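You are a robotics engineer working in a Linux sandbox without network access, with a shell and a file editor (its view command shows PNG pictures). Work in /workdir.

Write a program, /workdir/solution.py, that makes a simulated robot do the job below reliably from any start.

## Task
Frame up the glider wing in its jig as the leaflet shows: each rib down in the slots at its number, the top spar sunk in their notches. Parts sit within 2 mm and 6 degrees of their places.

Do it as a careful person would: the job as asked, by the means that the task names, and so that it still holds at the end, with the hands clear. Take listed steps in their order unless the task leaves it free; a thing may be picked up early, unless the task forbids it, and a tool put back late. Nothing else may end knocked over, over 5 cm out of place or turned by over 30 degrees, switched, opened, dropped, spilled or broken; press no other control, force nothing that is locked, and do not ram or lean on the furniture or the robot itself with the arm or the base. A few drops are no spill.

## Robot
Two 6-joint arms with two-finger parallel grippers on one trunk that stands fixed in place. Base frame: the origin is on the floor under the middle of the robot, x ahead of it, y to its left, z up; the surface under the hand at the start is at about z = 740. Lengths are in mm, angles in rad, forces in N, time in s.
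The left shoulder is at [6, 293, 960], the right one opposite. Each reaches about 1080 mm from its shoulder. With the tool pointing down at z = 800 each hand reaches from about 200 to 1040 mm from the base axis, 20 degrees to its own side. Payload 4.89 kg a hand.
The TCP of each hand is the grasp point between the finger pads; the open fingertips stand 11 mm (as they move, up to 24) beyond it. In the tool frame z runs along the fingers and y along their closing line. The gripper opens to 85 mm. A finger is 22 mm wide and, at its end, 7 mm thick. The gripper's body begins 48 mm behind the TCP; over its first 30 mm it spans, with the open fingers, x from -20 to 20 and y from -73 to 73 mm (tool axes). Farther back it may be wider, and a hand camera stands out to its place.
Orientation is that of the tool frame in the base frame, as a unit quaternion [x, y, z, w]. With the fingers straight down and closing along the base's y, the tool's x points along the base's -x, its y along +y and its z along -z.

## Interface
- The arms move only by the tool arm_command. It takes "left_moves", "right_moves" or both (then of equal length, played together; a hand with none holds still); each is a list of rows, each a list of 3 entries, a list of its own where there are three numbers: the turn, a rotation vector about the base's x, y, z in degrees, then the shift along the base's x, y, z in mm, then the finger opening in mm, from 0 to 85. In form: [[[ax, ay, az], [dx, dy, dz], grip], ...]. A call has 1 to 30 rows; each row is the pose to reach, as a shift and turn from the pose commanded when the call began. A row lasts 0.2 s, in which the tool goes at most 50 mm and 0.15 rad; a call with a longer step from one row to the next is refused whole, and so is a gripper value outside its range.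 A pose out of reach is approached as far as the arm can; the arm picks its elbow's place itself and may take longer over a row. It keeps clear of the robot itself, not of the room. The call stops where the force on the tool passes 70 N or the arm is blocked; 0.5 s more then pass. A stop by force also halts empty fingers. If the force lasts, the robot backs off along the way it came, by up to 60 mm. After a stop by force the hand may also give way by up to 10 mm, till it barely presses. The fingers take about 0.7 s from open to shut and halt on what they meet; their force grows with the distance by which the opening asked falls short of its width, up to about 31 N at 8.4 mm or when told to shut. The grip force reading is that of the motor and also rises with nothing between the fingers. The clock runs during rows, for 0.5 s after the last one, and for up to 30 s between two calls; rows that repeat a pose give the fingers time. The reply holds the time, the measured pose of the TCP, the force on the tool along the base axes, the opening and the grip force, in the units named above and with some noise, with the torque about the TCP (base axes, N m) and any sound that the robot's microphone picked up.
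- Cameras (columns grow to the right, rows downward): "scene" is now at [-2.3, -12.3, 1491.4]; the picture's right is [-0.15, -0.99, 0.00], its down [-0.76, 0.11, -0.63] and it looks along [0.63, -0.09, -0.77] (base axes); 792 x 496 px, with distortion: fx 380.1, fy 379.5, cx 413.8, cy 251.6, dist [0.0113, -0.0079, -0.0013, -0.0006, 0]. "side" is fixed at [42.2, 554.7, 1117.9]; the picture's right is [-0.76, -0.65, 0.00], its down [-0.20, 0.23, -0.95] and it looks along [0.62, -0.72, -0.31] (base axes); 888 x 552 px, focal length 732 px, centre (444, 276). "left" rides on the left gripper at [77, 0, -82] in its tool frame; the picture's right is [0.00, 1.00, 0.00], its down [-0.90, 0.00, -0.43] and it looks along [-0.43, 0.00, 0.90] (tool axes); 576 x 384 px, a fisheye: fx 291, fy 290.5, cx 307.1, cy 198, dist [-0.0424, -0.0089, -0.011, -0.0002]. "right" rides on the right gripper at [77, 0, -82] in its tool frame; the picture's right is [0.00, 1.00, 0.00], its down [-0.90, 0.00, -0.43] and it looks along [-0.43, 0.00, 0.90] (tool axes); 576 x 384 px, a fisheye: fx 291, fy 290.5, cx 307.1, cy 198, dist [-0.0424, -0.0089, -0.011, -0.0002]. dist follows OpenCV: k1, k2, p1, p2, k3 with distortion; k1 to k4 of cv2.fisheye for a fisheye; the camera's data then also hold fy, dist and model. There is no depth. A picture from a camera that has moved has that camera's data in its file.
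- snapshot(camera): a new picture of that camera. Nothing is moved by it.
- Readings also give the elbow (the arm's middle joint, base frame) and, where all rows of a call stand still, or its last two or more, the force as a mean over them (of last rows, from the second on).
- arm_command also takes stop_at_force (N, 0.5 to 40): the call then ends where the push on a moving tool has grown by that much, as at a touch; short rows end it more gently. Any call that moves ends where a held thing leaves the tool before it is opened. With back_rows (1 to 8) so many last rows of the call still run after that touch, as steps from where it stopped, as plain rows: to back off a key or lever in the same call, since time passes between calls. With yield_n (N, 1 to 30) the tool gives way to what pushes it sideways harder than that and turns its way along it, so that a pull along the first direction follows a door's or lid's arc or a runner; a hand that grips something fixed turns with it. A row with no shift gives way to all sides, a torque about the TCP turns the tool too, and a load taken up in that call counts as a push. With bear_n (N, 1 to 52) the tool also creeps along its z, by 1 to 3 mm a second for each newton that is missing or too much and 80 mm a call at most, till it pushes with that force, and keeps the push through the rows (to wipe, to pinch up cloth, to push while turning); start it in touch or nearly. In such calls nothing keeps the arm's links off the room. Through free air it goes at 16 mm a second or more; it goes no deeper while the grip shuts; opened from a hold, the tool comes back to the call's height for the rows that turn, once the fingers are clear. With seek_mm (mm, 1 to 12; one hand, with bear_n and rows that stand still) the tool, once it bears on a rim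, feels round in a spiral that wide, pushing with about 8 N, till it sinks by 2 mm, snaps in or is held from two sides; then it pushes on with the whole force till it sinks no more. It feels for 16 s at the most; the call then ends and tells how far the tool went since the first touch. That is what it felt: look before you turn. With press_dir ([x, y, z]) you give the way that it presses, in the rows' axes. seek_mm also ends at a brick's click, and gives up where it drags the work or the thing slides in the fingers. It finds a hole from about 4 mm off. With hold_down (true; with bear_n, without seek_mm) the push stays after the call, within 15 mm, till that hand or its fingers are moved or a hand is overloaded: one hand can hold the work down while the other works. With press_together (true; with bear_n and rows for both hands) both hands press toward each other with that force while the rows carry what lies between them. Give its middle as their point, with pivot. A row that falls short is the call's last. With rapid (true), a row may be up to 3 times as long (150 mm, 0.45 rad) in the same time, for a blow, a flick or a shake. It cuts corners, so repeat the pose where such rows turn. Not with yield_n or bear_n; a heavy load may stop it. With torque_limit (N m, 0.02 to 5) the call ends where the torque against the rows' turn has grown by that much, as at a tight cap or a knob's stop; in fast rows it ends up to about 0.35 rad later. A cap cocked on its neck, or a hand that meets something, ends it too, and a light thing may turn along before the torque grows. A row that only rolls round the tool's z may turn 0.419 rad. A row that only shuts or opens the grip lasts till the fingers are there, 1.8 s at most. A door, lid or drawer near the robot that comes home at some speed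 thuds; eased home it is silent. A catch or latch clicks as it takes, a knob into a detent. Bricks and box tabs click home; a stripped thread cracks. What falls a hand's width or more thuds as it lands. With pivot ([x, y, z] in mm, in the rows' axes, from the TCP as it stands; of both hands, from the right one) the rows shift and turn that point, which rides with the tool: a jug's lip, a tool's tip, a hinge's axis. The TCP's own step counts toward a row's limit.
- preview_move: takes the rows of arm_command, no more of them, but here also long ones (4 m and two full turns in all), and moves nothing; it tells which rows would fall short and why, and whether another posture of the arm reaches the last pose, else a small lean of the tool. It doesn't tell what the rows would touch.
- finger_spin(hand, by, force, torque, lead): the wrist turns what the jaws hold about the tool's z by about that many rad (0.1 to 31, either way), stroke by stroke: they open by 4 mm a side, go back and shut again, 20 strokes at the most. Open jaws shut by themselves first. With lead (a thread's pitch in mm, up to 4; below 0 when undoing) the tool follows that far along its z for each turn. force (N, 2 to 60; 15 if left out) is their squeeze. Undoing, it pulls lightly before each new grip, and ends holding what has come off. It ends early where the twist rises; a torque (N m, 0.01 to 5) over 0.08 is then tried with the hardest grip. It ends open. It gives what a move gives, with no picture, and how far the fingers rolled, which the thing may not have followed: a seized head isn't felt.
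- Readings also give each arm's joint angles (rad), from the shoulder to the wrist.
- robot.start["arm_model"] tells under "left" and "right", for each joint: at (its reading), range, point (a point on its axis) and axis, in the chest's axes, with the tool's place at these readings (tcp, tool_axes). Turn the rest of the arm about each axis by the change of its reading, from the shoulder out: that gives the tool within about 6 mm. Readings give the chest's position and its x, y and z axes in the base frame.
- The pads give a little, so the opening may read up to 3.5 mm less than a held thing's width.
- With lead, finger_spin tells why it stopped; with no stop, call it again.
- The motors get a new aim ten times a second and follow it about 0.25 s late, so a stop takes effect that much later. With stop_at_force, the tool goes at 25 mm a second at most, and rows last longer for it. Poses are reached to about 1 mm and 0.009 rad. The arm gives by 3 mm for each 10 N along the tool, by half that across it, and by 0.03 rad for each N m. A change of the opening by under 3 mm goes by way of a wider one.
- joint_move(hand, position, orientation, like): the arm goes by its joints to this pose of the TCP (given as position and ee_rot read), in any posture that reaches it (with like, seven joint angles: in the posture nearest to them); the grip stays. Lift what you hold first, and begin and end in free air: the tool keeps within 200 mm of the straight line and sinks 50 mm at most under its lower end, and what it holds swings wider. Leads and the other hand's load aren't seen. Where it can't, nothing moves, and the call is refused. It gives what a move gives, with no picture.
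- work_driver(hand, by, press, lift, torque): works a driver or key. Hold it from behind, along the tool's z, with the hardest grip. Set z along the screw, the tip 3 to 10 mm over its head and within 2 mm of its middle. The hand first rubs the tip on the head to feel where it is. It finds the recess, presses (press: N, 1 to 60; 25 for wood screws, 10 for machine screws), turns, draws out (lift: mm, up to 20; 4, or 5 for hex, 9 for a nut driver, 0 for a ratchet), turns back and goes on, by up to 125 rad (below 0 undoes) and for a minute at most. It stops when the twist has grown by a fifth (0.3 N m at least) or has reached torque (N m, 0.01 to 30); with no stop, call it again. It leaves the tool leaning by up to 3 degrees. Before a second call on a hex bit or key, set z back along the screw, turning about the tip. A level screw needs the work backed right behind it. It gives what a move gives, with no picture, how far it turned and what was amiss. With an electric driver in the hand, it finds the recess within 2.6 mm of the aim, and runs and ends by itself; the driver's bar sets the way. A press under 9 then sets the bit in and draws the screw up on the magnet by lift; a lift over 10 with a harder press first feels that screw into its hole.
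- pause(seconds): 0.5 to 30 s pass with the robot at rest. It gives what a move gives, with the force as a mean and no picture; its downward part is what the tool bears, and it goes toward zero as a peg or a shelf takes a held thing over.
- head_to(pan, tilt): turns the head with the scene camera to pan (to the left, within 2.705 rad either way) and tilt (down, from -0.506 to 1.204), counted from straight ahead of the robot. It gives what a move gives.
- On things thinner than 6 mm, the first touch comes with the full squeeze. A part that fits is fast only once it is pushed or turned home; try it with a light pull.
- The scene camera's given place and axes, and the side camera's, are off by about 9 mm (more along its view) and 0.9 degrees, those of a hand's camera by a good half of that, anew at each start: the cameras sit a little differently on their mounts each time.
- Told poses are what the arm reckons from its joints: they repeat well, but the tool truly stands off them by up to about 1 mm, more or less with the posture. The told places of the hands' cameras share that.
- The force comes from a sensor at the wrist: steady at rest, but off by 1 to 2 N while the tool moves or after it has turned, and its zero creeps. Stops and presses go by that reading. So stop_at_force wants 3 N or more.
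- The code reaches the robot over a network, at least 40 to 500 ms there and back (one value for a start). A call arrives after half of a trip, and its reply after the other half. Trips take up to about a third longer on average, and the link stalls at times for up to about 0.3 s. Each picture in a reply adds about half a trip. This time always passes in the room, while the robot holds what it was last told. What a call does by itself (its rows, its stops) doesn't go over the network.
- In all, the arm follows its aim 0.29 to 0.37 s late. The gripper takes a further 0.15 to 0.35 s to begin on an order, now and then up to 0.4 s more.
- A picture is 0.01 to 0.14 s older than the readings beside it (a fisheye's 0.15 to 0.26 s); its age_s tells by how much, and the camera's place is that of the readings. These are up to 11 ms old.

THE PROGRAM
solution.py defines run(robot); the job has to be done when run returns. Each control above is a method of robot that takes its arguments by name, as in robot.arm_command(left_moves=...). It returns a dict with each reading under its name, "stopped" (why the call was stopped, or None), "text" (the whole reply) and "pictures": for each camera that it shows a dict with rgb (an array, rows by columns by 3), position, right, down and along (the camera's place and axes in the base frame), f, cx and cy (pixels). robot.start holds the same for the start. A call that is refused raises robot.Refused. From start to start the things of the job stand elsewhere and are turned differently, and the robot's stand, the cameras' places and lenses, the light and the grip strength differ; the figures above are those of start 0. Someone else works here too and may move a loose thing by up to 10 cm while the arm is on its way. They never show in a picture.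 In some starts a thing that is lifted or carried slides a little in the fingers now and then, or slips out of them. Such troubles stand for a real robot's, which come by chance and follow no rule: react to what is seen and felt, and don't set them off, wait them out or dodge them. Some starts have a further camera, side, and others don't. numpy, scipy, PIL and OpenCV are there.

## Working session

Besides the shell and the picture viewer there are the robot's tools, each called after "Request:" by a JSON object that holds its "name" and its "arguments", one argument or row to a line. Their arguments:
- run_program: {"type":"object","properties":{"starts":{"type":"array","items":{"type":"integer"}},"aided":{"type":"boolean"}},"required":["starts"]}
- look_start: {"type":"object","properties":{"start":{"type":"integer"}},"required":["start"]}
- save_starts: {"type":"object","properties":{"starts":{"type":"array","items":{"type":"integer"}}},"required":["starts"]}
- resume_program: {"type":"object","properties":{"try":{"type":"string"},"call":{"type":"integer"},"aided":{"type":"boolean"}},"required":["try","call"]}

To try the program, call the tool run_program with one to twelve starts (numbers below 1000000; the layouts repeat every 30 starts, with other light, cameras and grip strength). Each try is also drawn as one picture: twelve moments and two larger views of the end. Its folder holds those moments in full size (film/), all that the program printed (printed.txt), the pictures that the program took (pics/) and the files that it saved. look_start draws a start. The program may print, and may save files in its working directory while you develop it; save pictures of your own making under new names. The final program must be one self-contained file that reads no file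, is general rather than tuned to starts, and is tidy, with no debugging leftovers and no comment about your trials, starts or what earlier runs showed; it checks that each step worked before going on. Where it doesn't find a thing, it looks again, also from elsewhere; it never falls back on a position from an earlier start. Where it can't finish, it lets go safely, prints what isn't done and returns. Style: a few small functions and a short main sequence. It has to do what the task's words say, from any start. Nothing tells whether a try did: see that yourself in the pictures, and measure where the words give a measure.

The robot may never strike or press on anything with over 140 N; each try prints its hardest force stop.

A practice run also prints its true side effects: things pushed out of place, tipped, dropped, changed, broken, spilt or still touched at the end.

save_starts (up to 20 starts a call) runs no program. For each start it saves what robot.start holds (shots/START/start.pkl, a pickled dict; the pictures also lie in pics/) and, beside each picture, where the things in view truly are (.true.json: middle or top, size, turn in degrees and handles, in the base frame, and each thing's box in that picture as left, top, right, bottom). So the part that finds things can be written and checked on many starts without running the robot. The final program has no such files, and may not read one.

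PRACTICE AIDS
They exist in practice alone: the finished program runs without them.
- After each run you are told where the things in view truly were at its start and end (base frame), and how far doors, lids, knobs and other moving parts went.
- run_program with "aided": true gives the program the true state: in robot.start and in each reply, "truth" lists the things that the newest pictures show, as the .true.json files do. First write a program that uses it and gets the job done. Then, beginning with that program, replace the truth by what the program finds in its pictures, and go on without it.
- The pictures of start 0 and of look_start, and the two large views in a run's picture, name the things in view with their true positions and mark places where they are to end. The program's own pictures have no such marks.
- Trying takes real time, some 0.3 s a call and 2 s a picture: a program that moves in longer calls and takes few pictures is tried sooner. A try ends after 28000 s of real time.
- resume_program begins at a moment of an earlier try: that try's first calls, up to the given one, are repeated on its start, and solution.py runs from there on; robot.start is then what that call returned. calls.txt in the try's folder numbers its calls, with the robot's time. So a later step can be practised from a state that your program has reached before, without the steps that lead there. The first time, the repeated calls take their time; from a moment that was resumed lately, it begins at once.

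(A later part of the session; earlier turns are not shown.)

Request:
{"name": "run_program", "arguments": {
  "starts": [61,66,74,89,63,64,69,70],
  "aided": true
}}

```text
start 61: the program ran to its end; ended at 1245 s after 612 calls; force stops 0; side effects: none; picture: runs/014_start61/film.png
truly, at the start (base frame, mm): leading edge strip middle [688.0, 46.0, 759.0], turned 177.0 degrees; spruce spar middle [676.0, 93.0, 755.0], turned 0.0 degrees; spruce spar middle [676.0, 121.0, 755.0], turned 0.0 degrees; trailing edge strip middle [676.0, 156.0, 756.0], turned 10.0 degrees; wing rib middle [692.0, -402.0, 755.0], turned 0.0 degrees; wing rib middle [596.0, -402.0, 755.0], turned 0.0 degrees; wing rib middle [756.0, -402.0, 755.0], turned 0.0 degrees; wing rib middle [628.0, -402.0, 755.0], turned 0.0 degrees; wing rib middle [724.0, -402.0, 755.0], turned 0.0 degrees; wing rib middle [660.0, -402.0, 755.0], turned 0.0 degrees; green receiver card middle [706.0, 274.0, 766.0], turned -90.0 degrees; red receiver card middle [706.0, 308.0, 766.0], turned -90.0 degrees; timer battery middle [606.0, 345.0, 752.0], turned -86.0 degrees; blue receiver card middle [706.0, 342.0, 766.0], turned -90.0 degrees; wing leaflet middle [901.0, -238.0, 873.0], turned -94.0 degrees
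truly, at the end (base frame, mm): leading edge strip middle [606.0, -140.0, 767.0], turned -90.0 degrees; spruce spar middle [644.0, -141.0, 778.0], turned -90.0 degrees; spruce spar middle [644.0, -140.0, 763.0], turned 90.0 degrees; trailing edge strip middle [720.0, -141.0, 764.0], turned -90.0 degrees; wing rib middle [674.0, -15.0, 771.0], turned -90.0 degrees; wing rib middle [669.0, -65.0, 771.0], turned -90.0 degrees; wing rib middle [664.0, -115.0, 771.0], turned -90.0 degrees; wing rib middle [660.0, -165.0, 771.0], turned -90.0 degrees; wing rib middle [655.0, -215.0, 771.0], turned -90.0 degrees; wing rib middle [650.0, -266.0, 771.0], turned -90.0 degrees; timer antenna middle [551.0, 435.0, 776.0], turned 90.0 degrees; thumb nut middle [551.0, 525.0, 746.0], turned 90.0 degrees; timer battery middle [606.0, 345.0, 752.0], turned -86.0 degrees; lap timer base middle [666.0, 530.0, 779.0], turned -90.0 degrees; yellow receiver card middle [706.0, 376.0, 766.0], turned -90.0 degrees; blue receiver card middle [706.0, 342.0, 766.0], turned -90.0 degrees
bottom spar: it slipped out of the fingers
rib 2: it slipped out of the fingers
rib 2: it slipped out of the fingers
rib 4: it slipped out of the fingers
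rib 4: the left arm was stopped on its way
rib 5: it slipped out of the fingers
rib 6: it slipped out of the fingers
rib 6: it has been moved
cpu 267 calls 613 pics 263

start 66: the program ran to its end; ended at 780 s after 294 calls; force stops 0; side effects: none; picture: runs/014_start66/film.png
truly, at the start (base frame, mm): leading edge strip middle [626.0, 109.0, 759.0], turned 0.0 degrees; spruce spar middle [626.0, 143.0, 755.0], turned 0.0 degrees; spruce spar middle [626.0, 171.0, 755.0], turned 0.0 degrees; trailing edge strip middle [626.0, 206.0, 756.0], turned 10.0 degrees; wing rib middle [642.0, -352.0, 755.0], turned 0.0 degrees; wing rib middle [546.0, -352.0, 755.0], turned 0.0 degrees; wing rib middle [706.0, -352.0, 755.0], turned 0.0 degrees; wing rib middle [578.0, -352.0, 755.0], turned 0.0 degrees; wing rib middle [674.0, -352.0, 755.0], turned 0.0 degrees; wing rib middle [610.0, -352.0, 755.0], turned 0.0 degrees; green receiver card middle [656.0, 324.0, 766.0], turned -90.0 degrees; red receiver card middle [656.0, 358.0, 766.0], turned -90.0 degrees; blue receiver card middle [656.0, 392.0, 766.0], turned -90.0 degrees; wing leaflet middle [872.0, -213.0, 873.0], turned -95.0 degrees; timer battery middle [556.0, 395.0, 752.0], turned -86.0 degrees; yellow receiver card middle [656.0, 426.0, 766.0], turned -90.0 degrees
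truly, at the end (base frame, mm): leading edge strip middle [490.0, -19.0, 744.0], turned -91.0 degrees; spruce spar middle [626.0, 143.0, 755.0], turned 0.0 degrees; spruce spar middle [626.0, 171.0, 755.0], turned 0.0 degrees; trailing edge strip middle [626.0, 206.0, 756.0], turned 10.0 degrees; wing rib middle [642.0, -352.0, 755.0], turned 0.0 degrees; wing rib middle [546.0, -352.0, 755.0], turned 0.0 degrees; wing rib middle [706.0, -352.0, 755.0], turned 0.0 degrees; wing rib middle [578.0, -352.0, 755.0], turned 0.0 degrees; wing rib middle [674.0, -352.0, 755.0], turned 0.0 degrees; wing rib middle [610.0, -352.0, 755.0], turned 0.0 degrees; timer antenna middle [501.0, 485.0, 776.0], turned 90.0 degrees; timer battery middle [556.0, 395.0, 752.0], turned -86.0 degrees; thumb nut middle [501.0, 575.0, 746.0], turned 90.0 degrees; yellow receiver card middle [656.0, 426.0, 766.0], turned -90.0 degrees; blue receiver card middle [656.0, 392.0, 766.0], turned -90.0 degrees; red receiver card middle [656.0, 358.0, 766.0], turned -90.0 degrees
leading edge: it slipped out of the fingers
leading edge: the fingers did not get hold of it
leading edge: the fingers did not get hold of it
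leading edge: the fingers did not get hold of it
leading edge: the fingers did not get hold of it
leading edge: the fingers did not get hold of it
leading edge: the fingers did not get hold of it
Not done: the leading edge could not be fitted.
cpu 238 calls 295 pics 101

start 74: the program ran to its end; ended at 813 s after 300 calls; force stops 0; side effects: none; picture: runs/014_start74/film.png
truly, at the start (base frame, mm): leading edge strip middle [733.0, -45.0, 757.0], turned -107.0 degrees; spruce spar middle [624.0, 124.0, 755.0], turned -4.0 degrees; spruce spar middle [626.0, 171.0, 755.0], turned 0.0 degrees; trailing edge strip middle [626.0, 206.0, 756.0], turned 10.0 degrees; wing rib middle [642.0, -352.0, 755.0], turned 0.0 degrees; wing rib middle [546.0, -352.0, 755.0], turned 0.0 degrees; wing rib middle [706.0, -352.0, 755.0], turned 0.0 degrees; wing rib middle [578.0, -352.0, 755.0], turned 0.0 degrees; wing rib middle [674.0, -352.0, 755.0], turned 0.0 degrees; wing rib middle [610.0, -352.0, 755.0], turned 0.0 degrees; wing leaflet middle [894.0, -54.0, 873.0], turned -90.0 degrees; green receiver card middle [656.0, 324.0, 766.0], turned -90.0 degrees; red receiver card middle [656.0, 358.0, 766.0], turned -90.0 degrees; blue receiver card middle [656.0, 392.0, 766.0], turned -90.0 degrees
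truly, at the end (base frame, mm): leading edge strip middle [556.0, -90.0, 767.0], turned -90.0 degrees; spruce spar middle [624.0, 124.0, 755.0], turned -4.0 degrees; spruce spar middle [594.0, -89.0, 763.0], turned -90.0 degrees; trailing edge strip middle [669.0, -89.0, 764.0], turned -90.0 degrees; wing rib middle [623.0, 36.0, 771.0], turned -90.0 degrees; wing rib middle [618.0, -15.0, 771.0], turned -90.0 degrees; wing rib middle [698.0, -328.0, 760.0], turned -7.0 degrees; wing rib middle [578.0, -352.0, 755.0], turned 0.0 degrees; wing rib middle [674.0, -352.0, 755.0], turned 0.0 degrees; wing rib middle [610.0, -352.0, 755.0], turned 0.0 degrees; timer antenna middle [501.0, 485.0, 776.0], turned 90.0 degrees; timer battery middle [556.0, 395.0, 752.0], turned -86.0 degrees; thumb nut middle [501.0, 575.0, 746.0], turned 90.0 degrees; yellow receiver card middle [656.0, 426.0, 766.0], turned -90.0 degrees; blue receiver card middle [656.0, 392.0, 766.0], turned -90.0 degrees; red receiver card middle [656.0, 358.0, 766.0], turned -90.0 degrees
rib 2: it slipped out of the fingers
rib 3: it slipped out of the fingers
rib 3: it is not to be seen
Not done: the rib 3 could not be fitted.
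cpu 170 calls 301 pics 125

start 89: the program ran to its end; ended at 1192 s after 518 calls; force stops 0; side effects: none; picture: runs/014_start89/film.png
truly, at the start (base frame, mm): leading edge strip middle [770.0, -103.0, 747.0], turned -88.0 degrees; spruce spar middle [644.0, 106.0, 751.0], turned 15.0 degrees; spruce spar middle [625.0, 169.0, 755.0], turned -2.0 degrees; trailing edge strip middle [626.0, 206.0, 756.0], turned 10.0 degrees; wing rib middle [642.0, -352.0, 755.0], turned 0.0 degrees; wing rib middle [546.0, -352.0, 755.0], turned 0.0 degrees; wing rib middle [706.0, -352.0, 755.0], turned 0.0 degrees; wing rib middle [578.0, -352.0, 755.0], turned 0.0 degrees; wing rib middle [674.0, -352.0, 755.0], turned 0.0 degrees; wing rib middle [610.0, -352.0, 755.0], turned 0.0 degrees; green receiver card middle [656.0, 324.0, 766.0], turned -90.0 degrees; wing leaflet middle [917.0, -65.0, 873.0], turned -91.0 degrees; red receiver card middle [656.0, 358.0, 766.0], turned -90.0 degrees
truly, at the end (base frame, mm): leading edge strip middle [556.0, -90.0, 767.0], turned -90.0 degrees; spruce spar middle [594.0, -90.0, 778.0], turned 90.0 degrees; spruce spar middle [594.0, -89.0, 763.0], turned 90.0 degrees; trailing edge strip middle [670.0, -90.0, 764.0], turned -90.0 degrees; wing rib middle [623.0, 35.0, 771.0], turned -90.0 degrees; wing rib middle [618.0, -15.0, 771.0], turned -90.0 degrees; wing rib middle [614.0, -65.0, 771.0], turned -90.0 degrees; wing rib middle [609.0, -115.0, 771.0], turned -90.0 degrees; wing rib middle [605.0, -165.0, 771.0], turned -91.0 degrees; wing rib middle [600.0, -215.0, 771.0], turned -90.0 degrees; timer antenna middle [501.0, 485.0, 776.0], turned 90.0 degrees; timer battery middle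 [556.0, 395.0, 752.0], turned -86.0 degrees; thumb nut middle [501.0, 575.0, 746.0], turned 90.0 degrees; yellow receiver card middle [656.0, 426.0, 766.0], turned -90.0 degrees; blue receiver card middle [656.0, 392.0, 766.0], turned -90.0 degrees; red receiver card middle [656.0, 358.0, 766.0], turned -90.0 degrees
rib 3: it slipped out of the fingers
rib 3: the fingers did not get hold of it
rib 4: it slipped out of the fingers
rib 4: neither hand can grip it where it lies
rib 5: it slipped out of the fingers
rib 5: the fingers did not get hold of it
top spar: it slipped out of the fingers
cpu 222 calls 519 pics 209

start 63: the program ran to its end; ended at 888 s after 424 calls; force stops 0; side effects: none; picture: runs/014_start63/film.png
truly, at the start (base frame, mm): leading edge strip middle [626.0, 109.0, 759.0], turned 0.0 degrees; spruce spar middle [626.0, 143.0, 755.0], turned 0.0 degrees; spruce spar middle [626.0, 171.0, 755.0], turned 0.0 degrees; trailing edge strip middle [626.0, 206.0, 756.0], turned 10.0 degrees; wing rib middle [642.0, -352.0, 755.0], turned 0.0 degrees; wing rib middle [546.0, -352.0, 755.0], turned 0.0 degrees; wing rib middle [706.0, -352.0, 755.0], turned 0.0 degrees; wing rib middle [578.0, -352.0, 755.0], turned 0.0 degrees; wing rib middle [674.0, -352.0, 755.0], turned 0.0 degrees; wing rib middle [610.0, -352.0, 755.0], turned 0.0 degrees; green receiver card middle [656.0, 324.0, 766.0], turned -90.0 degrees; red receiver card middle [656.0, 358.0, 766.0], turned -90.0 degrees; blue receiver card middle [656.0, 392.0, 766.0], turned -90.0 degrees; timer battery middle [556.0, 395.0, 752.0], turned -86.0 degrees; yellow receiver card middle [656.0, 426.0, 766.0], turned -90.0 degrees; wing leaflet middle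 [873.0, -169.0, 873.0], turned -92.0 degrees
truly, at the end (base frame, mm): leading edge strip middle [557.0, -90.0, 767.0], turned -90.0 degrees; spruce spar middle [594.0, -90.0, 763.0], turned 90.0 degrees; spruce spar middle [594.0, -90.0, 778.0], turned -90.0 degrees; trailing edge strip middle [670.0, -89.0, 764.0], turned -90.0 degrees; wing rib middle [623.0, 35.0, 771.0], turned -90.0 degrees; wing rib middle [619.0, -15.0, 771.0], turned -90.0 degrees; wing rib middle [614.0, -65.0, 771.0], turned -90.0 degrees; wing rib middle [609.0, -115.0, 771.0], turned -89.0 degrees; wing rib middle [605.0, -165.0, 771.0], turned -89.0 degrees; wing rib middle [600.0, -215.0, 771.0], turned -89.0 degrees; timer antenna middle [501.0, 485.0, 776.0], turned 90.0 degrees; timer battery middle [556.0, 395.0, 752.0], turned -86.0 degrees; thumb nut middle [501.0, 575.0, 746.0], turned 90.0 degrees; yellow receiver card middle [656.0, 426.0, 766.0], turned -90.0 degrees; blue receiver card middle [656.0, 392.0, 766.0], turned -90.0 degrees; red receiver card middle [656.0, 358.0, 766.0], turned -90.0 degrees
bottom spar: it slipped out of the fingers
rib 1: it slipped out of the fingers
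rib 4: it slipped out of the fingers
rib 5: it slipped out of the fingers
cpu 182 calls 425 pics 174

start 64: the program ran to its end; ended at 1041 s after 388 calls; force stops 0; side effects: none; picture: runs/014_start64/film.png
truly, at the start (base frame, mm): leading edge strip middle [626.0, 109.0, 759.0], turned 0.0 degrees; spruce spar middle [626.0, 143.0, 755.0], turned 0.0 degrees; spruce spar middle [626.0, 171.0, 755.0], turned 0.0 degrees; trailing edge strip middle [626.0, 206.0, 756.0], turned 10.0 degrees; wing rib middle [642.0, -352.0, 755.0], turned 0.0 degrees; wing rib middle [546.0, -352.0, 755.0], turned 0.0 degrees; wing rib middle [706.0, -352.0, 755.0], turned 0.0 degrees; wing rib middle [578.0, -352.0, 755.0], turned 0.0 degrees; wing rib middle [674.0, -352.0, 755.0], turned 0.0 degrees; wing rib middle [610.0, -352.0, 755.0], turned 0.0 degrees; green receiver card middle [656.0, 324.0, 766.0], turned -90.0 degrees; red receiver card middle [656.0, 358.0, 766.0], turned -90.0 degrees; blue receiver card middle [656.0, 392.0, 766.0], turned -90.0 degrees; timer battery middle [556.0, 395.0, 752.0], turned -86.0 degrees; yellow receiver card middle [656.0, 426.0, 766.0], turned -90.0 degrees; timer antenna middle [501.0, 485.0, 776.0], turned 90.0 degrees
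truly, at the end (base frame, mm): leading edge strip middle [554.0, -90.0, 766.0], turned -90.0 degrees; spruce spar middle [626.0, 143.0, 755.0], turned 0.0 degrees; spruce spar middle [626.0, 171.0, 755.0], turned 0.0 degrees; trailing edge strip middle [626.0, 206.0, 756.0], turned 10.0 degrees; wing rib middle [642.0, -352.0, 755.0], turned 0.0 degrees; wing rib middle [546.0, -352.0, 755.0], turned 0.0 degrees; wing rib middle [706.0, -352.0, 755.0], turned 0.0 degrees; wing rib middle [578.0, -352.0, 755.0], turned 0.0 degrees; wing rib middle [674.0, -352.0, 755.0], turned 0.0 degrees; wing rib middle [610.0, -352.0, 755.0], turned 0.0 degrees; timer antenna middle [501.0, 485.0, 776.0], turned 90.0 degrees; timer battery middle [556.0, 395.0, 752.0], turned -86.0 degrees; thumb nut middle [501.0, 575.0, 746.0], turned 90.0 degrees; yellow receiver card middle [656.0, 426.0, 766.0], turned -90.0 degrees; blue receiver card middle [656.0, 392.0, 766.0], turned -90.0 degrees; red receiver card middle [656.0, 358.0, 766.0], turned -90.0 degrees
leading edge: it slipped out of the fingers
Not done: the leading edge could not be fitted.
cpu 326 calls 389 pics 172

start 69: the program ran to its end; ended at 318 s after 104 calls; force stops 0; side effects: none; picture: runs/014_start69/film.png
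truly, at the start (base frame, mm): leading edge strip middle [626.0, 109.0, 759.0], turned 0.0 degrees; spruce spar middle [626.0, 143.0, 755.0], turned 0.0 degrees; spruce spar middle [626.0, 171.0, 755.0], turned 0.0 degrees; trailing edge strip middle [626.0, 206.0, 756.0], turned 10.0 degrees; wing rib middle [642.0, -352.0, 755.0], turned 0.0 degrees; wing rib middle [546.0, -352.0, 755.0], turned 0.0 degrees; wing rib middle [706.0, -352.0, 755.0], turned 0.0 degrees; wing rib middle [578.0, -352.0, 755.0], turned 0.0 degrees; wing rib middle [674.0, -352.0, 755.0], turned 0.0 degrees; wing rib middle [610.0, -352.0, 755.0], turned 0.0 degrees; wing leaflet middle [833.0, -185.0, 873.0], turned -89.0 degrees; green receiver card middle [656.0, 324.0, 766.0], turned -90.0 degrees; red receiver card middle [656.0, 358.0, 766.0], turned -90.0 degrees; blue receiver card middle [656.0, 392.0, 766.0], turned -90.0 degrees; timer battery middle [556.0, 395.0, 752.0], turned -86.0 degrees; yellow receiver card middle [656.0, 426.0, 766.0], turned -90.0 degrees
truly, at the end (base frame, mm): leading edge strip middle [626.0, 109.0, 759.0], turned 0.0 degrees; spruce spar middle [626.0, 143.0, 755.0], turned 0.0 degrees; spruce spar middle [626.0, 171.0, 755.0], turned 0.0 degrees; trailing edge strip middle [626.0, 206.0, 756.0], turned 10.0 degrees; wing rib middle [642.0, -352.0, 755.0], turned 0.0 degrees; wing rib middle [546.0, -352.0, 755.0], turned 0.0 degrees; wing rib middle [706.0, -352.0, 755.0], turned 0.0 degrees; wing rib middle [578.0, -352.0, 755.0], turned 0.0 degrees; wing rib middle [674.0, -352.0, 755.0], turned 0.0 degrees; wing rib middle [610.0, -352.0, 755.0], turned 0.0 degrees; timer antenna middle [501.0, 485.0, 776.0], turned 90.0 degrees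; timer battery middle [556.0, 395.0, 752.0], turned -86.0 degrees; thumb nut middle [501.0, 575.0, 746.0], turned 90.0 degrees; yellow receiver card middle [656.0, 426.0, 766.0], turned -90.0 degrees; blue receiver card middle [656.0, 392.0, 766.0], turned -90.0 degrees; red receiver card middle [656.0, 358.0, 766.0], turned -90.0 degrees
leading edge: it is not to be seen
Not done: the leading edge could not be fitted.
cpu 128 calls 105 pics 49

start 70: the program ran to its end; ended at 1508 s after 544 calls; force stops 0; side effects: none; picture: runs/014_start70/film.png
truly, at the start (base frame, mm): leading edge strip middle [626.0, 109.0, 759.0], turned 0.0 degrees; spruce spar middle [628.0, 138.0, 755.0], turned 1.0 degrees; spruce spar middle [626.0, 171.0, 755.0], turned 0.0 degrees; trailing edge strip middle [626.0, 206.0, 756.0], turned 10.0 degrees; wing rib middle [642.0, -352.0, 755.0], turned 0.0 degrees; wing rib middle [546.0, -352.0, 755.0], turned 0.0 degrees; wing rib middle [706.0, -352.0, 755.0], turned 0.0 degrees; wing rib middle [578.0, -352.0, 755.0], turned 0.0 degrees; wing rib middle [674.0, -352.0, 755.0], turned 0.0 degrees; wing rib middle [610.0, -352.0, 755.0], turned 0.0 degrees; green receiver card middle [656.0, 324.0, 766.0], turned -90.0 degrees; red receiver card middle [656.0, 358.0, 766.0], turned -90.0 degrees; blue receiver card middle [656.0, 392.0, 766.0], turned -90.0 degrees; timer battery middle [556.0, 395.0, 752.0], turned -86.0 degrees; yellow receiver card middle [656.0, 426.0, 766.0], turned -90.0 degrees; wing leaflet middle [910.0, -48.0, 873.0], turned -88.0 degrees
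truly, at the end (base frame, mm): leading edge strip middle [557.0, -90.0, 767.0], turned -90.0 degrees; spruce spar middle [628.0, 138.0, 755.0], turned 1.0 degrees; spruce spar middle [594.0, -90.0, 763.0], turned 90.0 degrees; trailing edge strip middle [670.0, -89.0, 764.0], turned -90.0 degrees; wing rib middle [623.0, 36.0, 771.0], turned -90.0 degrees; wing rib middle [619.0, -14.0, 771.0], turned -90.0 degrees; wing rib middle [614.0, -64.0, 771.0], turned -90.0 degrees; wing rib middle [585.0, -310.0, 760.0], turned -17.0 degrees; wing rib middle [674.0, -352.0, 755.0], turned 0.0 degrees; wing rib middle [610.0, -352.0, 755.0], turned 0.0 degrees; timer antenna middle [501.0, 485.0, 776.0], turned 90.0 degrees; timer battery middle [556.0, 395.0, 752.0], turned -86.0 degrees; thumb nut middle [501.0, 575.0, 746.0], turned 90.0 degrees; yellow receiver card middle [656.0, 426.0, 766.0], turned -90.0 degrees; blue receiver card middle [656.0, 392.0, 766.0], turned -90.0 degrees; red receiver card middle [656.0, 358.0, 766.0], turned -90.0 degrees
bottom spar: it slipped out of the fingers
rib 3: it slipped out of the fingers
rib 4: it slipped out of the fingers
rib 4: the fingers did not get hold of it
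rib 4: neither hand can grip it where it lies
rib 4: it has been moved
rib 4: neither hand can grip it where it lies
rib 4: neither hand can grip it where it lies
rib 4: it has been moved
Not done: the rib 4 could not be fitted.
cpu 367 calls 545 pics 240
```

```bash
cd /workdir && ls && cat build.sh && wc -l src/*.py && cat src/a_geom.py src/b_model.py
```

```text
Cs6.pkl
EL.npy
EL2.npy
ba.py
base.py
build.sh
cal7.pkl
cal8.pkl
e1.py
e2.py
e3.py
e4.py
ed.py
edge.py
exp.py
exp_drop.py
exp_survey.py
fitjig.py
fitparts.py
geo.py
lib.py
mdl.py
mont.py
o0
o1
off.py
pics
q.py
r.py
rp.py
runs
sh.py
sheet.py
shots
solution.py
src
src_012
start0
summ.py
summ.txt
t1.py
t10.py
t11.py
t12.py
t13.py
t14.py
t2.py
t3.py
t4.py
t5.py
t6.py
t7.py
t8.py
t9.py
z.py
cat src/[a-y]_*.py $1 src/z_dev.py > solution.py; python3 -c "import solution"
   79 src/a_geom.py
  178 src/b_model.py
  153 src/c_see.py
  159 src/c_zfit.py
   16 src/c_zz.py
  102 src/d_arm.py
  265 src/e_bench.py
  299 src/f_work.py
   47 src/z_dev.py
 1298 total
"""Frame up the glider wing: leading edge, bottom spar, trailing edge, ribs 1 to 6, top spar.

The right hand does the work; the left hand's camera watches each part over the jig.
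Things are located by fitting the edges of solid models to the hands' pictures.
Poses are 4 x 4 matrices, lengths are in mm and angles in degrees.
"""
from collections import namedtuple
from functools import cache
from itertools import product

import cv2
import numpy as np
from numpy.linalg import inv, norm
from scipy import ndimage
from scipy.optimize import least_squares, linear_sum_assignment
from scipy.spatial import ConvexHull
from scipy.spatial.transform import Rotation

TABLE_Z = 740.0


class Trouble(Exception):
    """A step did not work."""


# ---------------------------------------------------------------- poses

def shift(x=0.0, y=0.0, z=0.0):
    pose = np.eye(4)
    pose[:3, 3] = x, y, z
    return pose


def turn(x=0.0, y=0.0, z=0.0):
    pose = np.eye(4)
    pose[:3, :3] = cv2.Rodrigues(np.radians([x, y, z]))[0]
    return pose


def from_vector(vector):
    return shift(*vector[:3]) @ turn(*vector[3:])


def to_vector(pose):
    return np.r_[pose[:3, 3], Rotation.from_matrix(pose[:3, :3]).as_rotvec(degrees=True)]


def apply(pose, points):
    return np.asarray(points, float) @ pose[:3, :3].T + pose[:3, 3]


def offset(pose, origin):
    """Shift and turn, in base axes, that lead from origin to pose."""
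    return np.r_[pose[:3, 3] - origin[:3, 3], to_vector(pose @ inv(origin))[3:]]


def heading(pose):
    return np.degrees(np.arctan2(pose[1, 0], pose[0, 0]))


def roll_of(pose):
    return np.degrees(np.arctan2(pose[2, 1], pose[2, 2]))


def levelled(pose):
    return shift(*pose[:3, 3]) @ turn(z=heading(pose))


def unit(vectors):
    return vectors / (norm(vectors, axis=-1, keepdims=True) + 1e-12)


def best(scored):
    return max(scored, key=lambda item: item[0])


DOWN = turn(y=180)


# ---------------------------------------------------------------- solid models

# Rough colours of faces that look up and of faces that look sideways.
MAT = ((60, 100, 82), (60, 100, 82))
PAPER = ((215, 215, 215), (85, 70, 45))
SHIM = ((105, 108, 115), (42, 42, 44))
RED = ((195, 88, 58), (95, 38, 22))
BALSA = ((215, 198, 165), (112, 96, 70))
SPRUCE = ((205, 168, 110), (110, 85, 48))
PLY = ((190, 162, 122), (80, 64, 42))
BURNT = ((112, 88, 66), (65, 48, 35))
BLACK = ((35, 35, 35), (30, 30, 30))


class Shape:
    """A union of convex solids, each given as (colours, corners), with points along its edges."""

    def __init__(self, solids, spacing=3.0, flanks=None):
        self.solids = solids
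        self.corners = np.concatenate([corners for _, corners in solids])
        hulls = [ConvexHull(corners) for _, corners in solids]
        self.planes = [np.unique(hull.equations.round(5) + 0.0, axis=0) for hull in hulls]
        self.paints = [np.array([flanks if flanks and abs(plane[1]) > 0.9 else colours for plane in planes])
                       for (colours, _), planes in zip(solids, self.planes)]
        self.bounds = np.c_[np.r_[np.eye(3), -np.eye(3)], np.r_[-self.corners.max(0), self.corners.min(0)]]
        samples = np.array([sample for hull in hulls for sample in edge_samples(hull, spacing)])
        points, tangents, first, second = samples.transpose(1, 0, 2)
        outer, inner = self.distance(points + 0.05 * (first + second)) > 0, False
        for face, other in ((first, second), (second, first)):
            onward = 0.1 * unit(other - face * (face * other).sum(1, keepdims=True))
            outer &= self.distance(points + onward - 0.05 * face) > 0
            inner |= (self.distance(points + 0.1 * face + onward) < 0) & (self.distance(points + 0.1 * face - onward) > 0)
        self.points, self.tangents = points[outer | inner], tangents[outer | inner]

    def distance(self, points):
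        """A lower bound of each point's distance from the shape, negative inside."""
        return np.min([(planes[:, :3] @ points.T + planes[:, 3:]).max(0) for planes in self.planes], axis=0)


def edge_samples(hull, spacing):
    """Yield point, direction and the two faces' normals along the edges of a convex solid."""
    normals = hull.equations[:, :3]
    for a, neighbours in enumerate(hull.neighbors):
        for b in neighbours:
            if a < b and normals[a] @ normals[b] < 0.99999:
                start, end = hull.points[np.intersect1d(hull.simplices[a], hull.simplices[b])]
                length = norm(end - start)
                count = max(round(length / spacing), min(int(length / 1.7), 4))
                for share in np.arange(1, count + 1) / (count + 1):
                    yield start + share * (end - start), (end - start) / length, normals[a], normals[b]


def box(xs, ys, zs):
    return np.array([[x, y, z] for x in xs for y in ys for z in zs], float)


def red_block(x, y, half_x, half_y, top, angle=0.0):
    corners = np.r_[box((-half_x, half_x), (-half_y, half_y), (-8, top - 1.5)),
                    box((1.5 - half_x, half_x - 1.5), (1.5 - half_y, half_y - 1.5), (top,))]
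    return RED, apply(shift(x, y) @ turn(z=angle), corners)


# The jig's frame: origin in the middle of the spar's bed, x to the trailing edge, y to rib 1.
STATIONS = 125.0 - 50.0 * np.arange(6)
TAPER = 0.18
SWEEP = np.degrees(np.arctan(TAPER))
BED_HEIGHT = 20.0


def jig_shape():
    solids = [(PAPER, box((-64.6, 128.4), (-151.5, 151.5), (-BED_HEIGHT, -8)))]
    solids += [(SHIM, box((-47, 88.5 + TAPER * y), (y - 7, y + 7), (-8, 0))) for y in STATIONS]
    for y in (-100, 100):
        solids += [red_block(x, y, 3, 7, top) for x, top in ((-47.5, 7), (-27.5, 7), (-6.5, 5), (6.5, 5))]
        solids += [red_block(x + TAPER * y, y, 3, 7, 5, -SWEEP) for x in (62, 88.9)]
        solids += [red_block(x, 1.3875 * y, half, 3.25, top)
                   for x, half, top in ((-37.5, 7.5, 7), (0, 4, 5), (75.5 + 0.247 * y, 11, 5))]
    return Shape(solids)


def fingertip(opening):
    """How far the fingertips stand beyond the TCP."""
    return np.sqrt(57.15 ** 2 - (opening / 2 - 4.9) ** 2) - 32.7


@cache
def gripper_shape(opening):
    half, tip = opening / 2, fingertip(opening)
    linkage = [(half + 1, tip - 37), (half + 13, tip - 37), (half + 31, tip - 47), (69, -72), (69, -92), (6, -80)]
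    finger = [box((-11, 11), (half, half + 7.5), (tip - 38, tip)),
              box((-8, 8), (half + 7, half + 14), (tip - 38, tip - 6)),
              np.array([[x, y, z] for x in (-19.5, 19.5) for y, z in linkage])]
    body = [box((-40, 40), (-42, 42), (-240, -64)), box((40, 105), (-20, 20), (-135, -92))]
    return Shape([(BLACK, corners) for corners in finger + [c * [1, -1, 1] for c in finger] + body], spacing=5)


def prism(profile, xs):
    return np.array([[x, y, z] for x in xs for y, z in profile], float)


def slotted_strip(body, slot_end, slot_mouth):
    """Solids of a strip along x; its profile is given as (y, z) points."""
    (y0, z0), (y1, z1) = slot_end, slot_mouth
    solids = [prism([*body, slot_end, (y0, 0)], (-135, 135))]
    for high, low in zip([135, *(STATIONS - 1.7)], [*(STATIONS + 1.7), -135]):
        solids.append(np.r_[prism([(y0, 0), (y1, 0), (y1, z1 - 1), (y0, z0 - 1)], (low, high)),
                            prism([slot_end, slot_mouth], (low + 1, high - 1))])
    return solids


def leading_edge_shape():
    nose = [(-5.6, 0), (-6.5, 4), (-5.1, 7), (-2.6, 10.1)]
    return Shape([(BALSA, corners) for corners in slotted_strip(nose, (1.7, 12.4), (6.6, 14.6))])


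def trailing_edge_shape():
    solids = slotted_strip([(10, 0), (10, 2)], (-4.2, 6), (-10.1, 7.4))
    return Shape([(BALSA, apply(turn(z=SWEEP), c - np.outer(c[:, 0], [0, TAPER, 0]))) for c in solids])


NOSE_X = -35.7


def rib_shape(length):
    tail = NOSE_X + length
    back = [(tail * share, z) for share, z in ((0.2, 19.8), (0.4, 17.4), (0.7, 12.3), (1, 6))]
    outlines = ([(NOSE_X, 0), (NOSE_X, 12.7), (-24, 17.3), (-13, 20.2), (-3.3, 21), (-3.3, 0)],
                [(-3.3, 6.3), (-3.3, 15), (3.3, 15), (3.3, 6.3)], [(3.3, 0), (3.3, 21), *back, (tail, 0)])
    return Shape([(BURNT, prism(outline, (-1.5, 1.5))[:, [1, 0, 2]]) for outline in outlines], 2.0, flanks=BALSA)


JIG = jig_shape()
RESTS = Shape([(PLY, box((x - 6, x + 6), (-72, 72), (-12, 0))) for x in (-85, 85)]
              + [(PLY, box((-79, 79), (-8, 8), (-12, -9)))])
RACK_SLOTS = np.arange(-80, 81, 32)
RACK = Shape([(PLY, box(xs, (-38, 38), (-10, 0))) for xs in zip([-98, *RACK_SLOTS + 1.9], [*RACK_SLOTS - 1.9, 98])]
             + [(BURNT, box((-98, 98), (-38, 38), (-10, -6)))])
LEAFLET = Shape([((PAPER[0], PAPER[0]), apply(turn(y=27), box((0, 2), (-210, 210), (0, 297))))], spacing=6)
SPAR = Shape([(SPRUCE, box((-135, 135), (-3, 3), (0, 6)))])


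class Part:
    """A piece of the wing: x runs along it, y across its width, z up from its underside."""

    def __init__(self, name, shape, width, home, entry, tip_z, rolls):
        self.name, self.shape, self.width = name, shape, width
        self.home = home  # its place in the jig
        self.entry = entry  # how far over that place its guides begin
        self.tip_z = tip_z  # how far down on it the fingertips reach
        self.rolls = rolls  # the turns about its length in which it can lie
        self.is_rib = name.startswith("rib")
        self.length = np.ptp(shape.corners[:, 0])
        self.middle = (shape.corners.min(0) + shape.corners.max(0)) / 2
        self.pose = None
        self.missed = []  # the spots along it at which a grip has failed

    def twist(self, angle):
        """A turn about the part's own length."""
        return shift(*self.middle) @ turn(x=angle) @ shift(*-self.middle)

    def rolled(self, roll):
        """The pose in which the part lies on the plane z = 0 with its middle over the origin."""
        corners = apply(turn(x=roll), self.shape.corners)
        low, high = corners.min(0), corners.max(0)
        return shift(*-(low + high)[:2] / 2, -low[2]) @ turn(x=roll)


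def wing_parts():
    """The parts in the leaflet's order."""
    spanwise = turn(z=-90)
    return [Part("leading edge", leading_edge_shape(), 13, shift(-37.5) @ spanwise, 7, -2.5, (0, -90, 153)),
            Part("bottom spar", SPAR, 6, spanwise, 5, -2.5, (0,)),
            Part("trailing edge", trailing_edge_shape(), 19.7, shift(75.5) @ turn(z=-SWEEP) @ spanwise, 5, -4, (0, 165)),
            *[Part(f"rib {k + 1}", rib_shape(128.7 - 9 * k), 3, shift(0, y), 14.6, 8.5, (90, -90, 45, -45, 0))
              for k, y in enumerate(STATIONS)],
            Part("top spar", SPAR, 6, shift(z=15) @ spanwise, 6, -2.5, (0,))]
```

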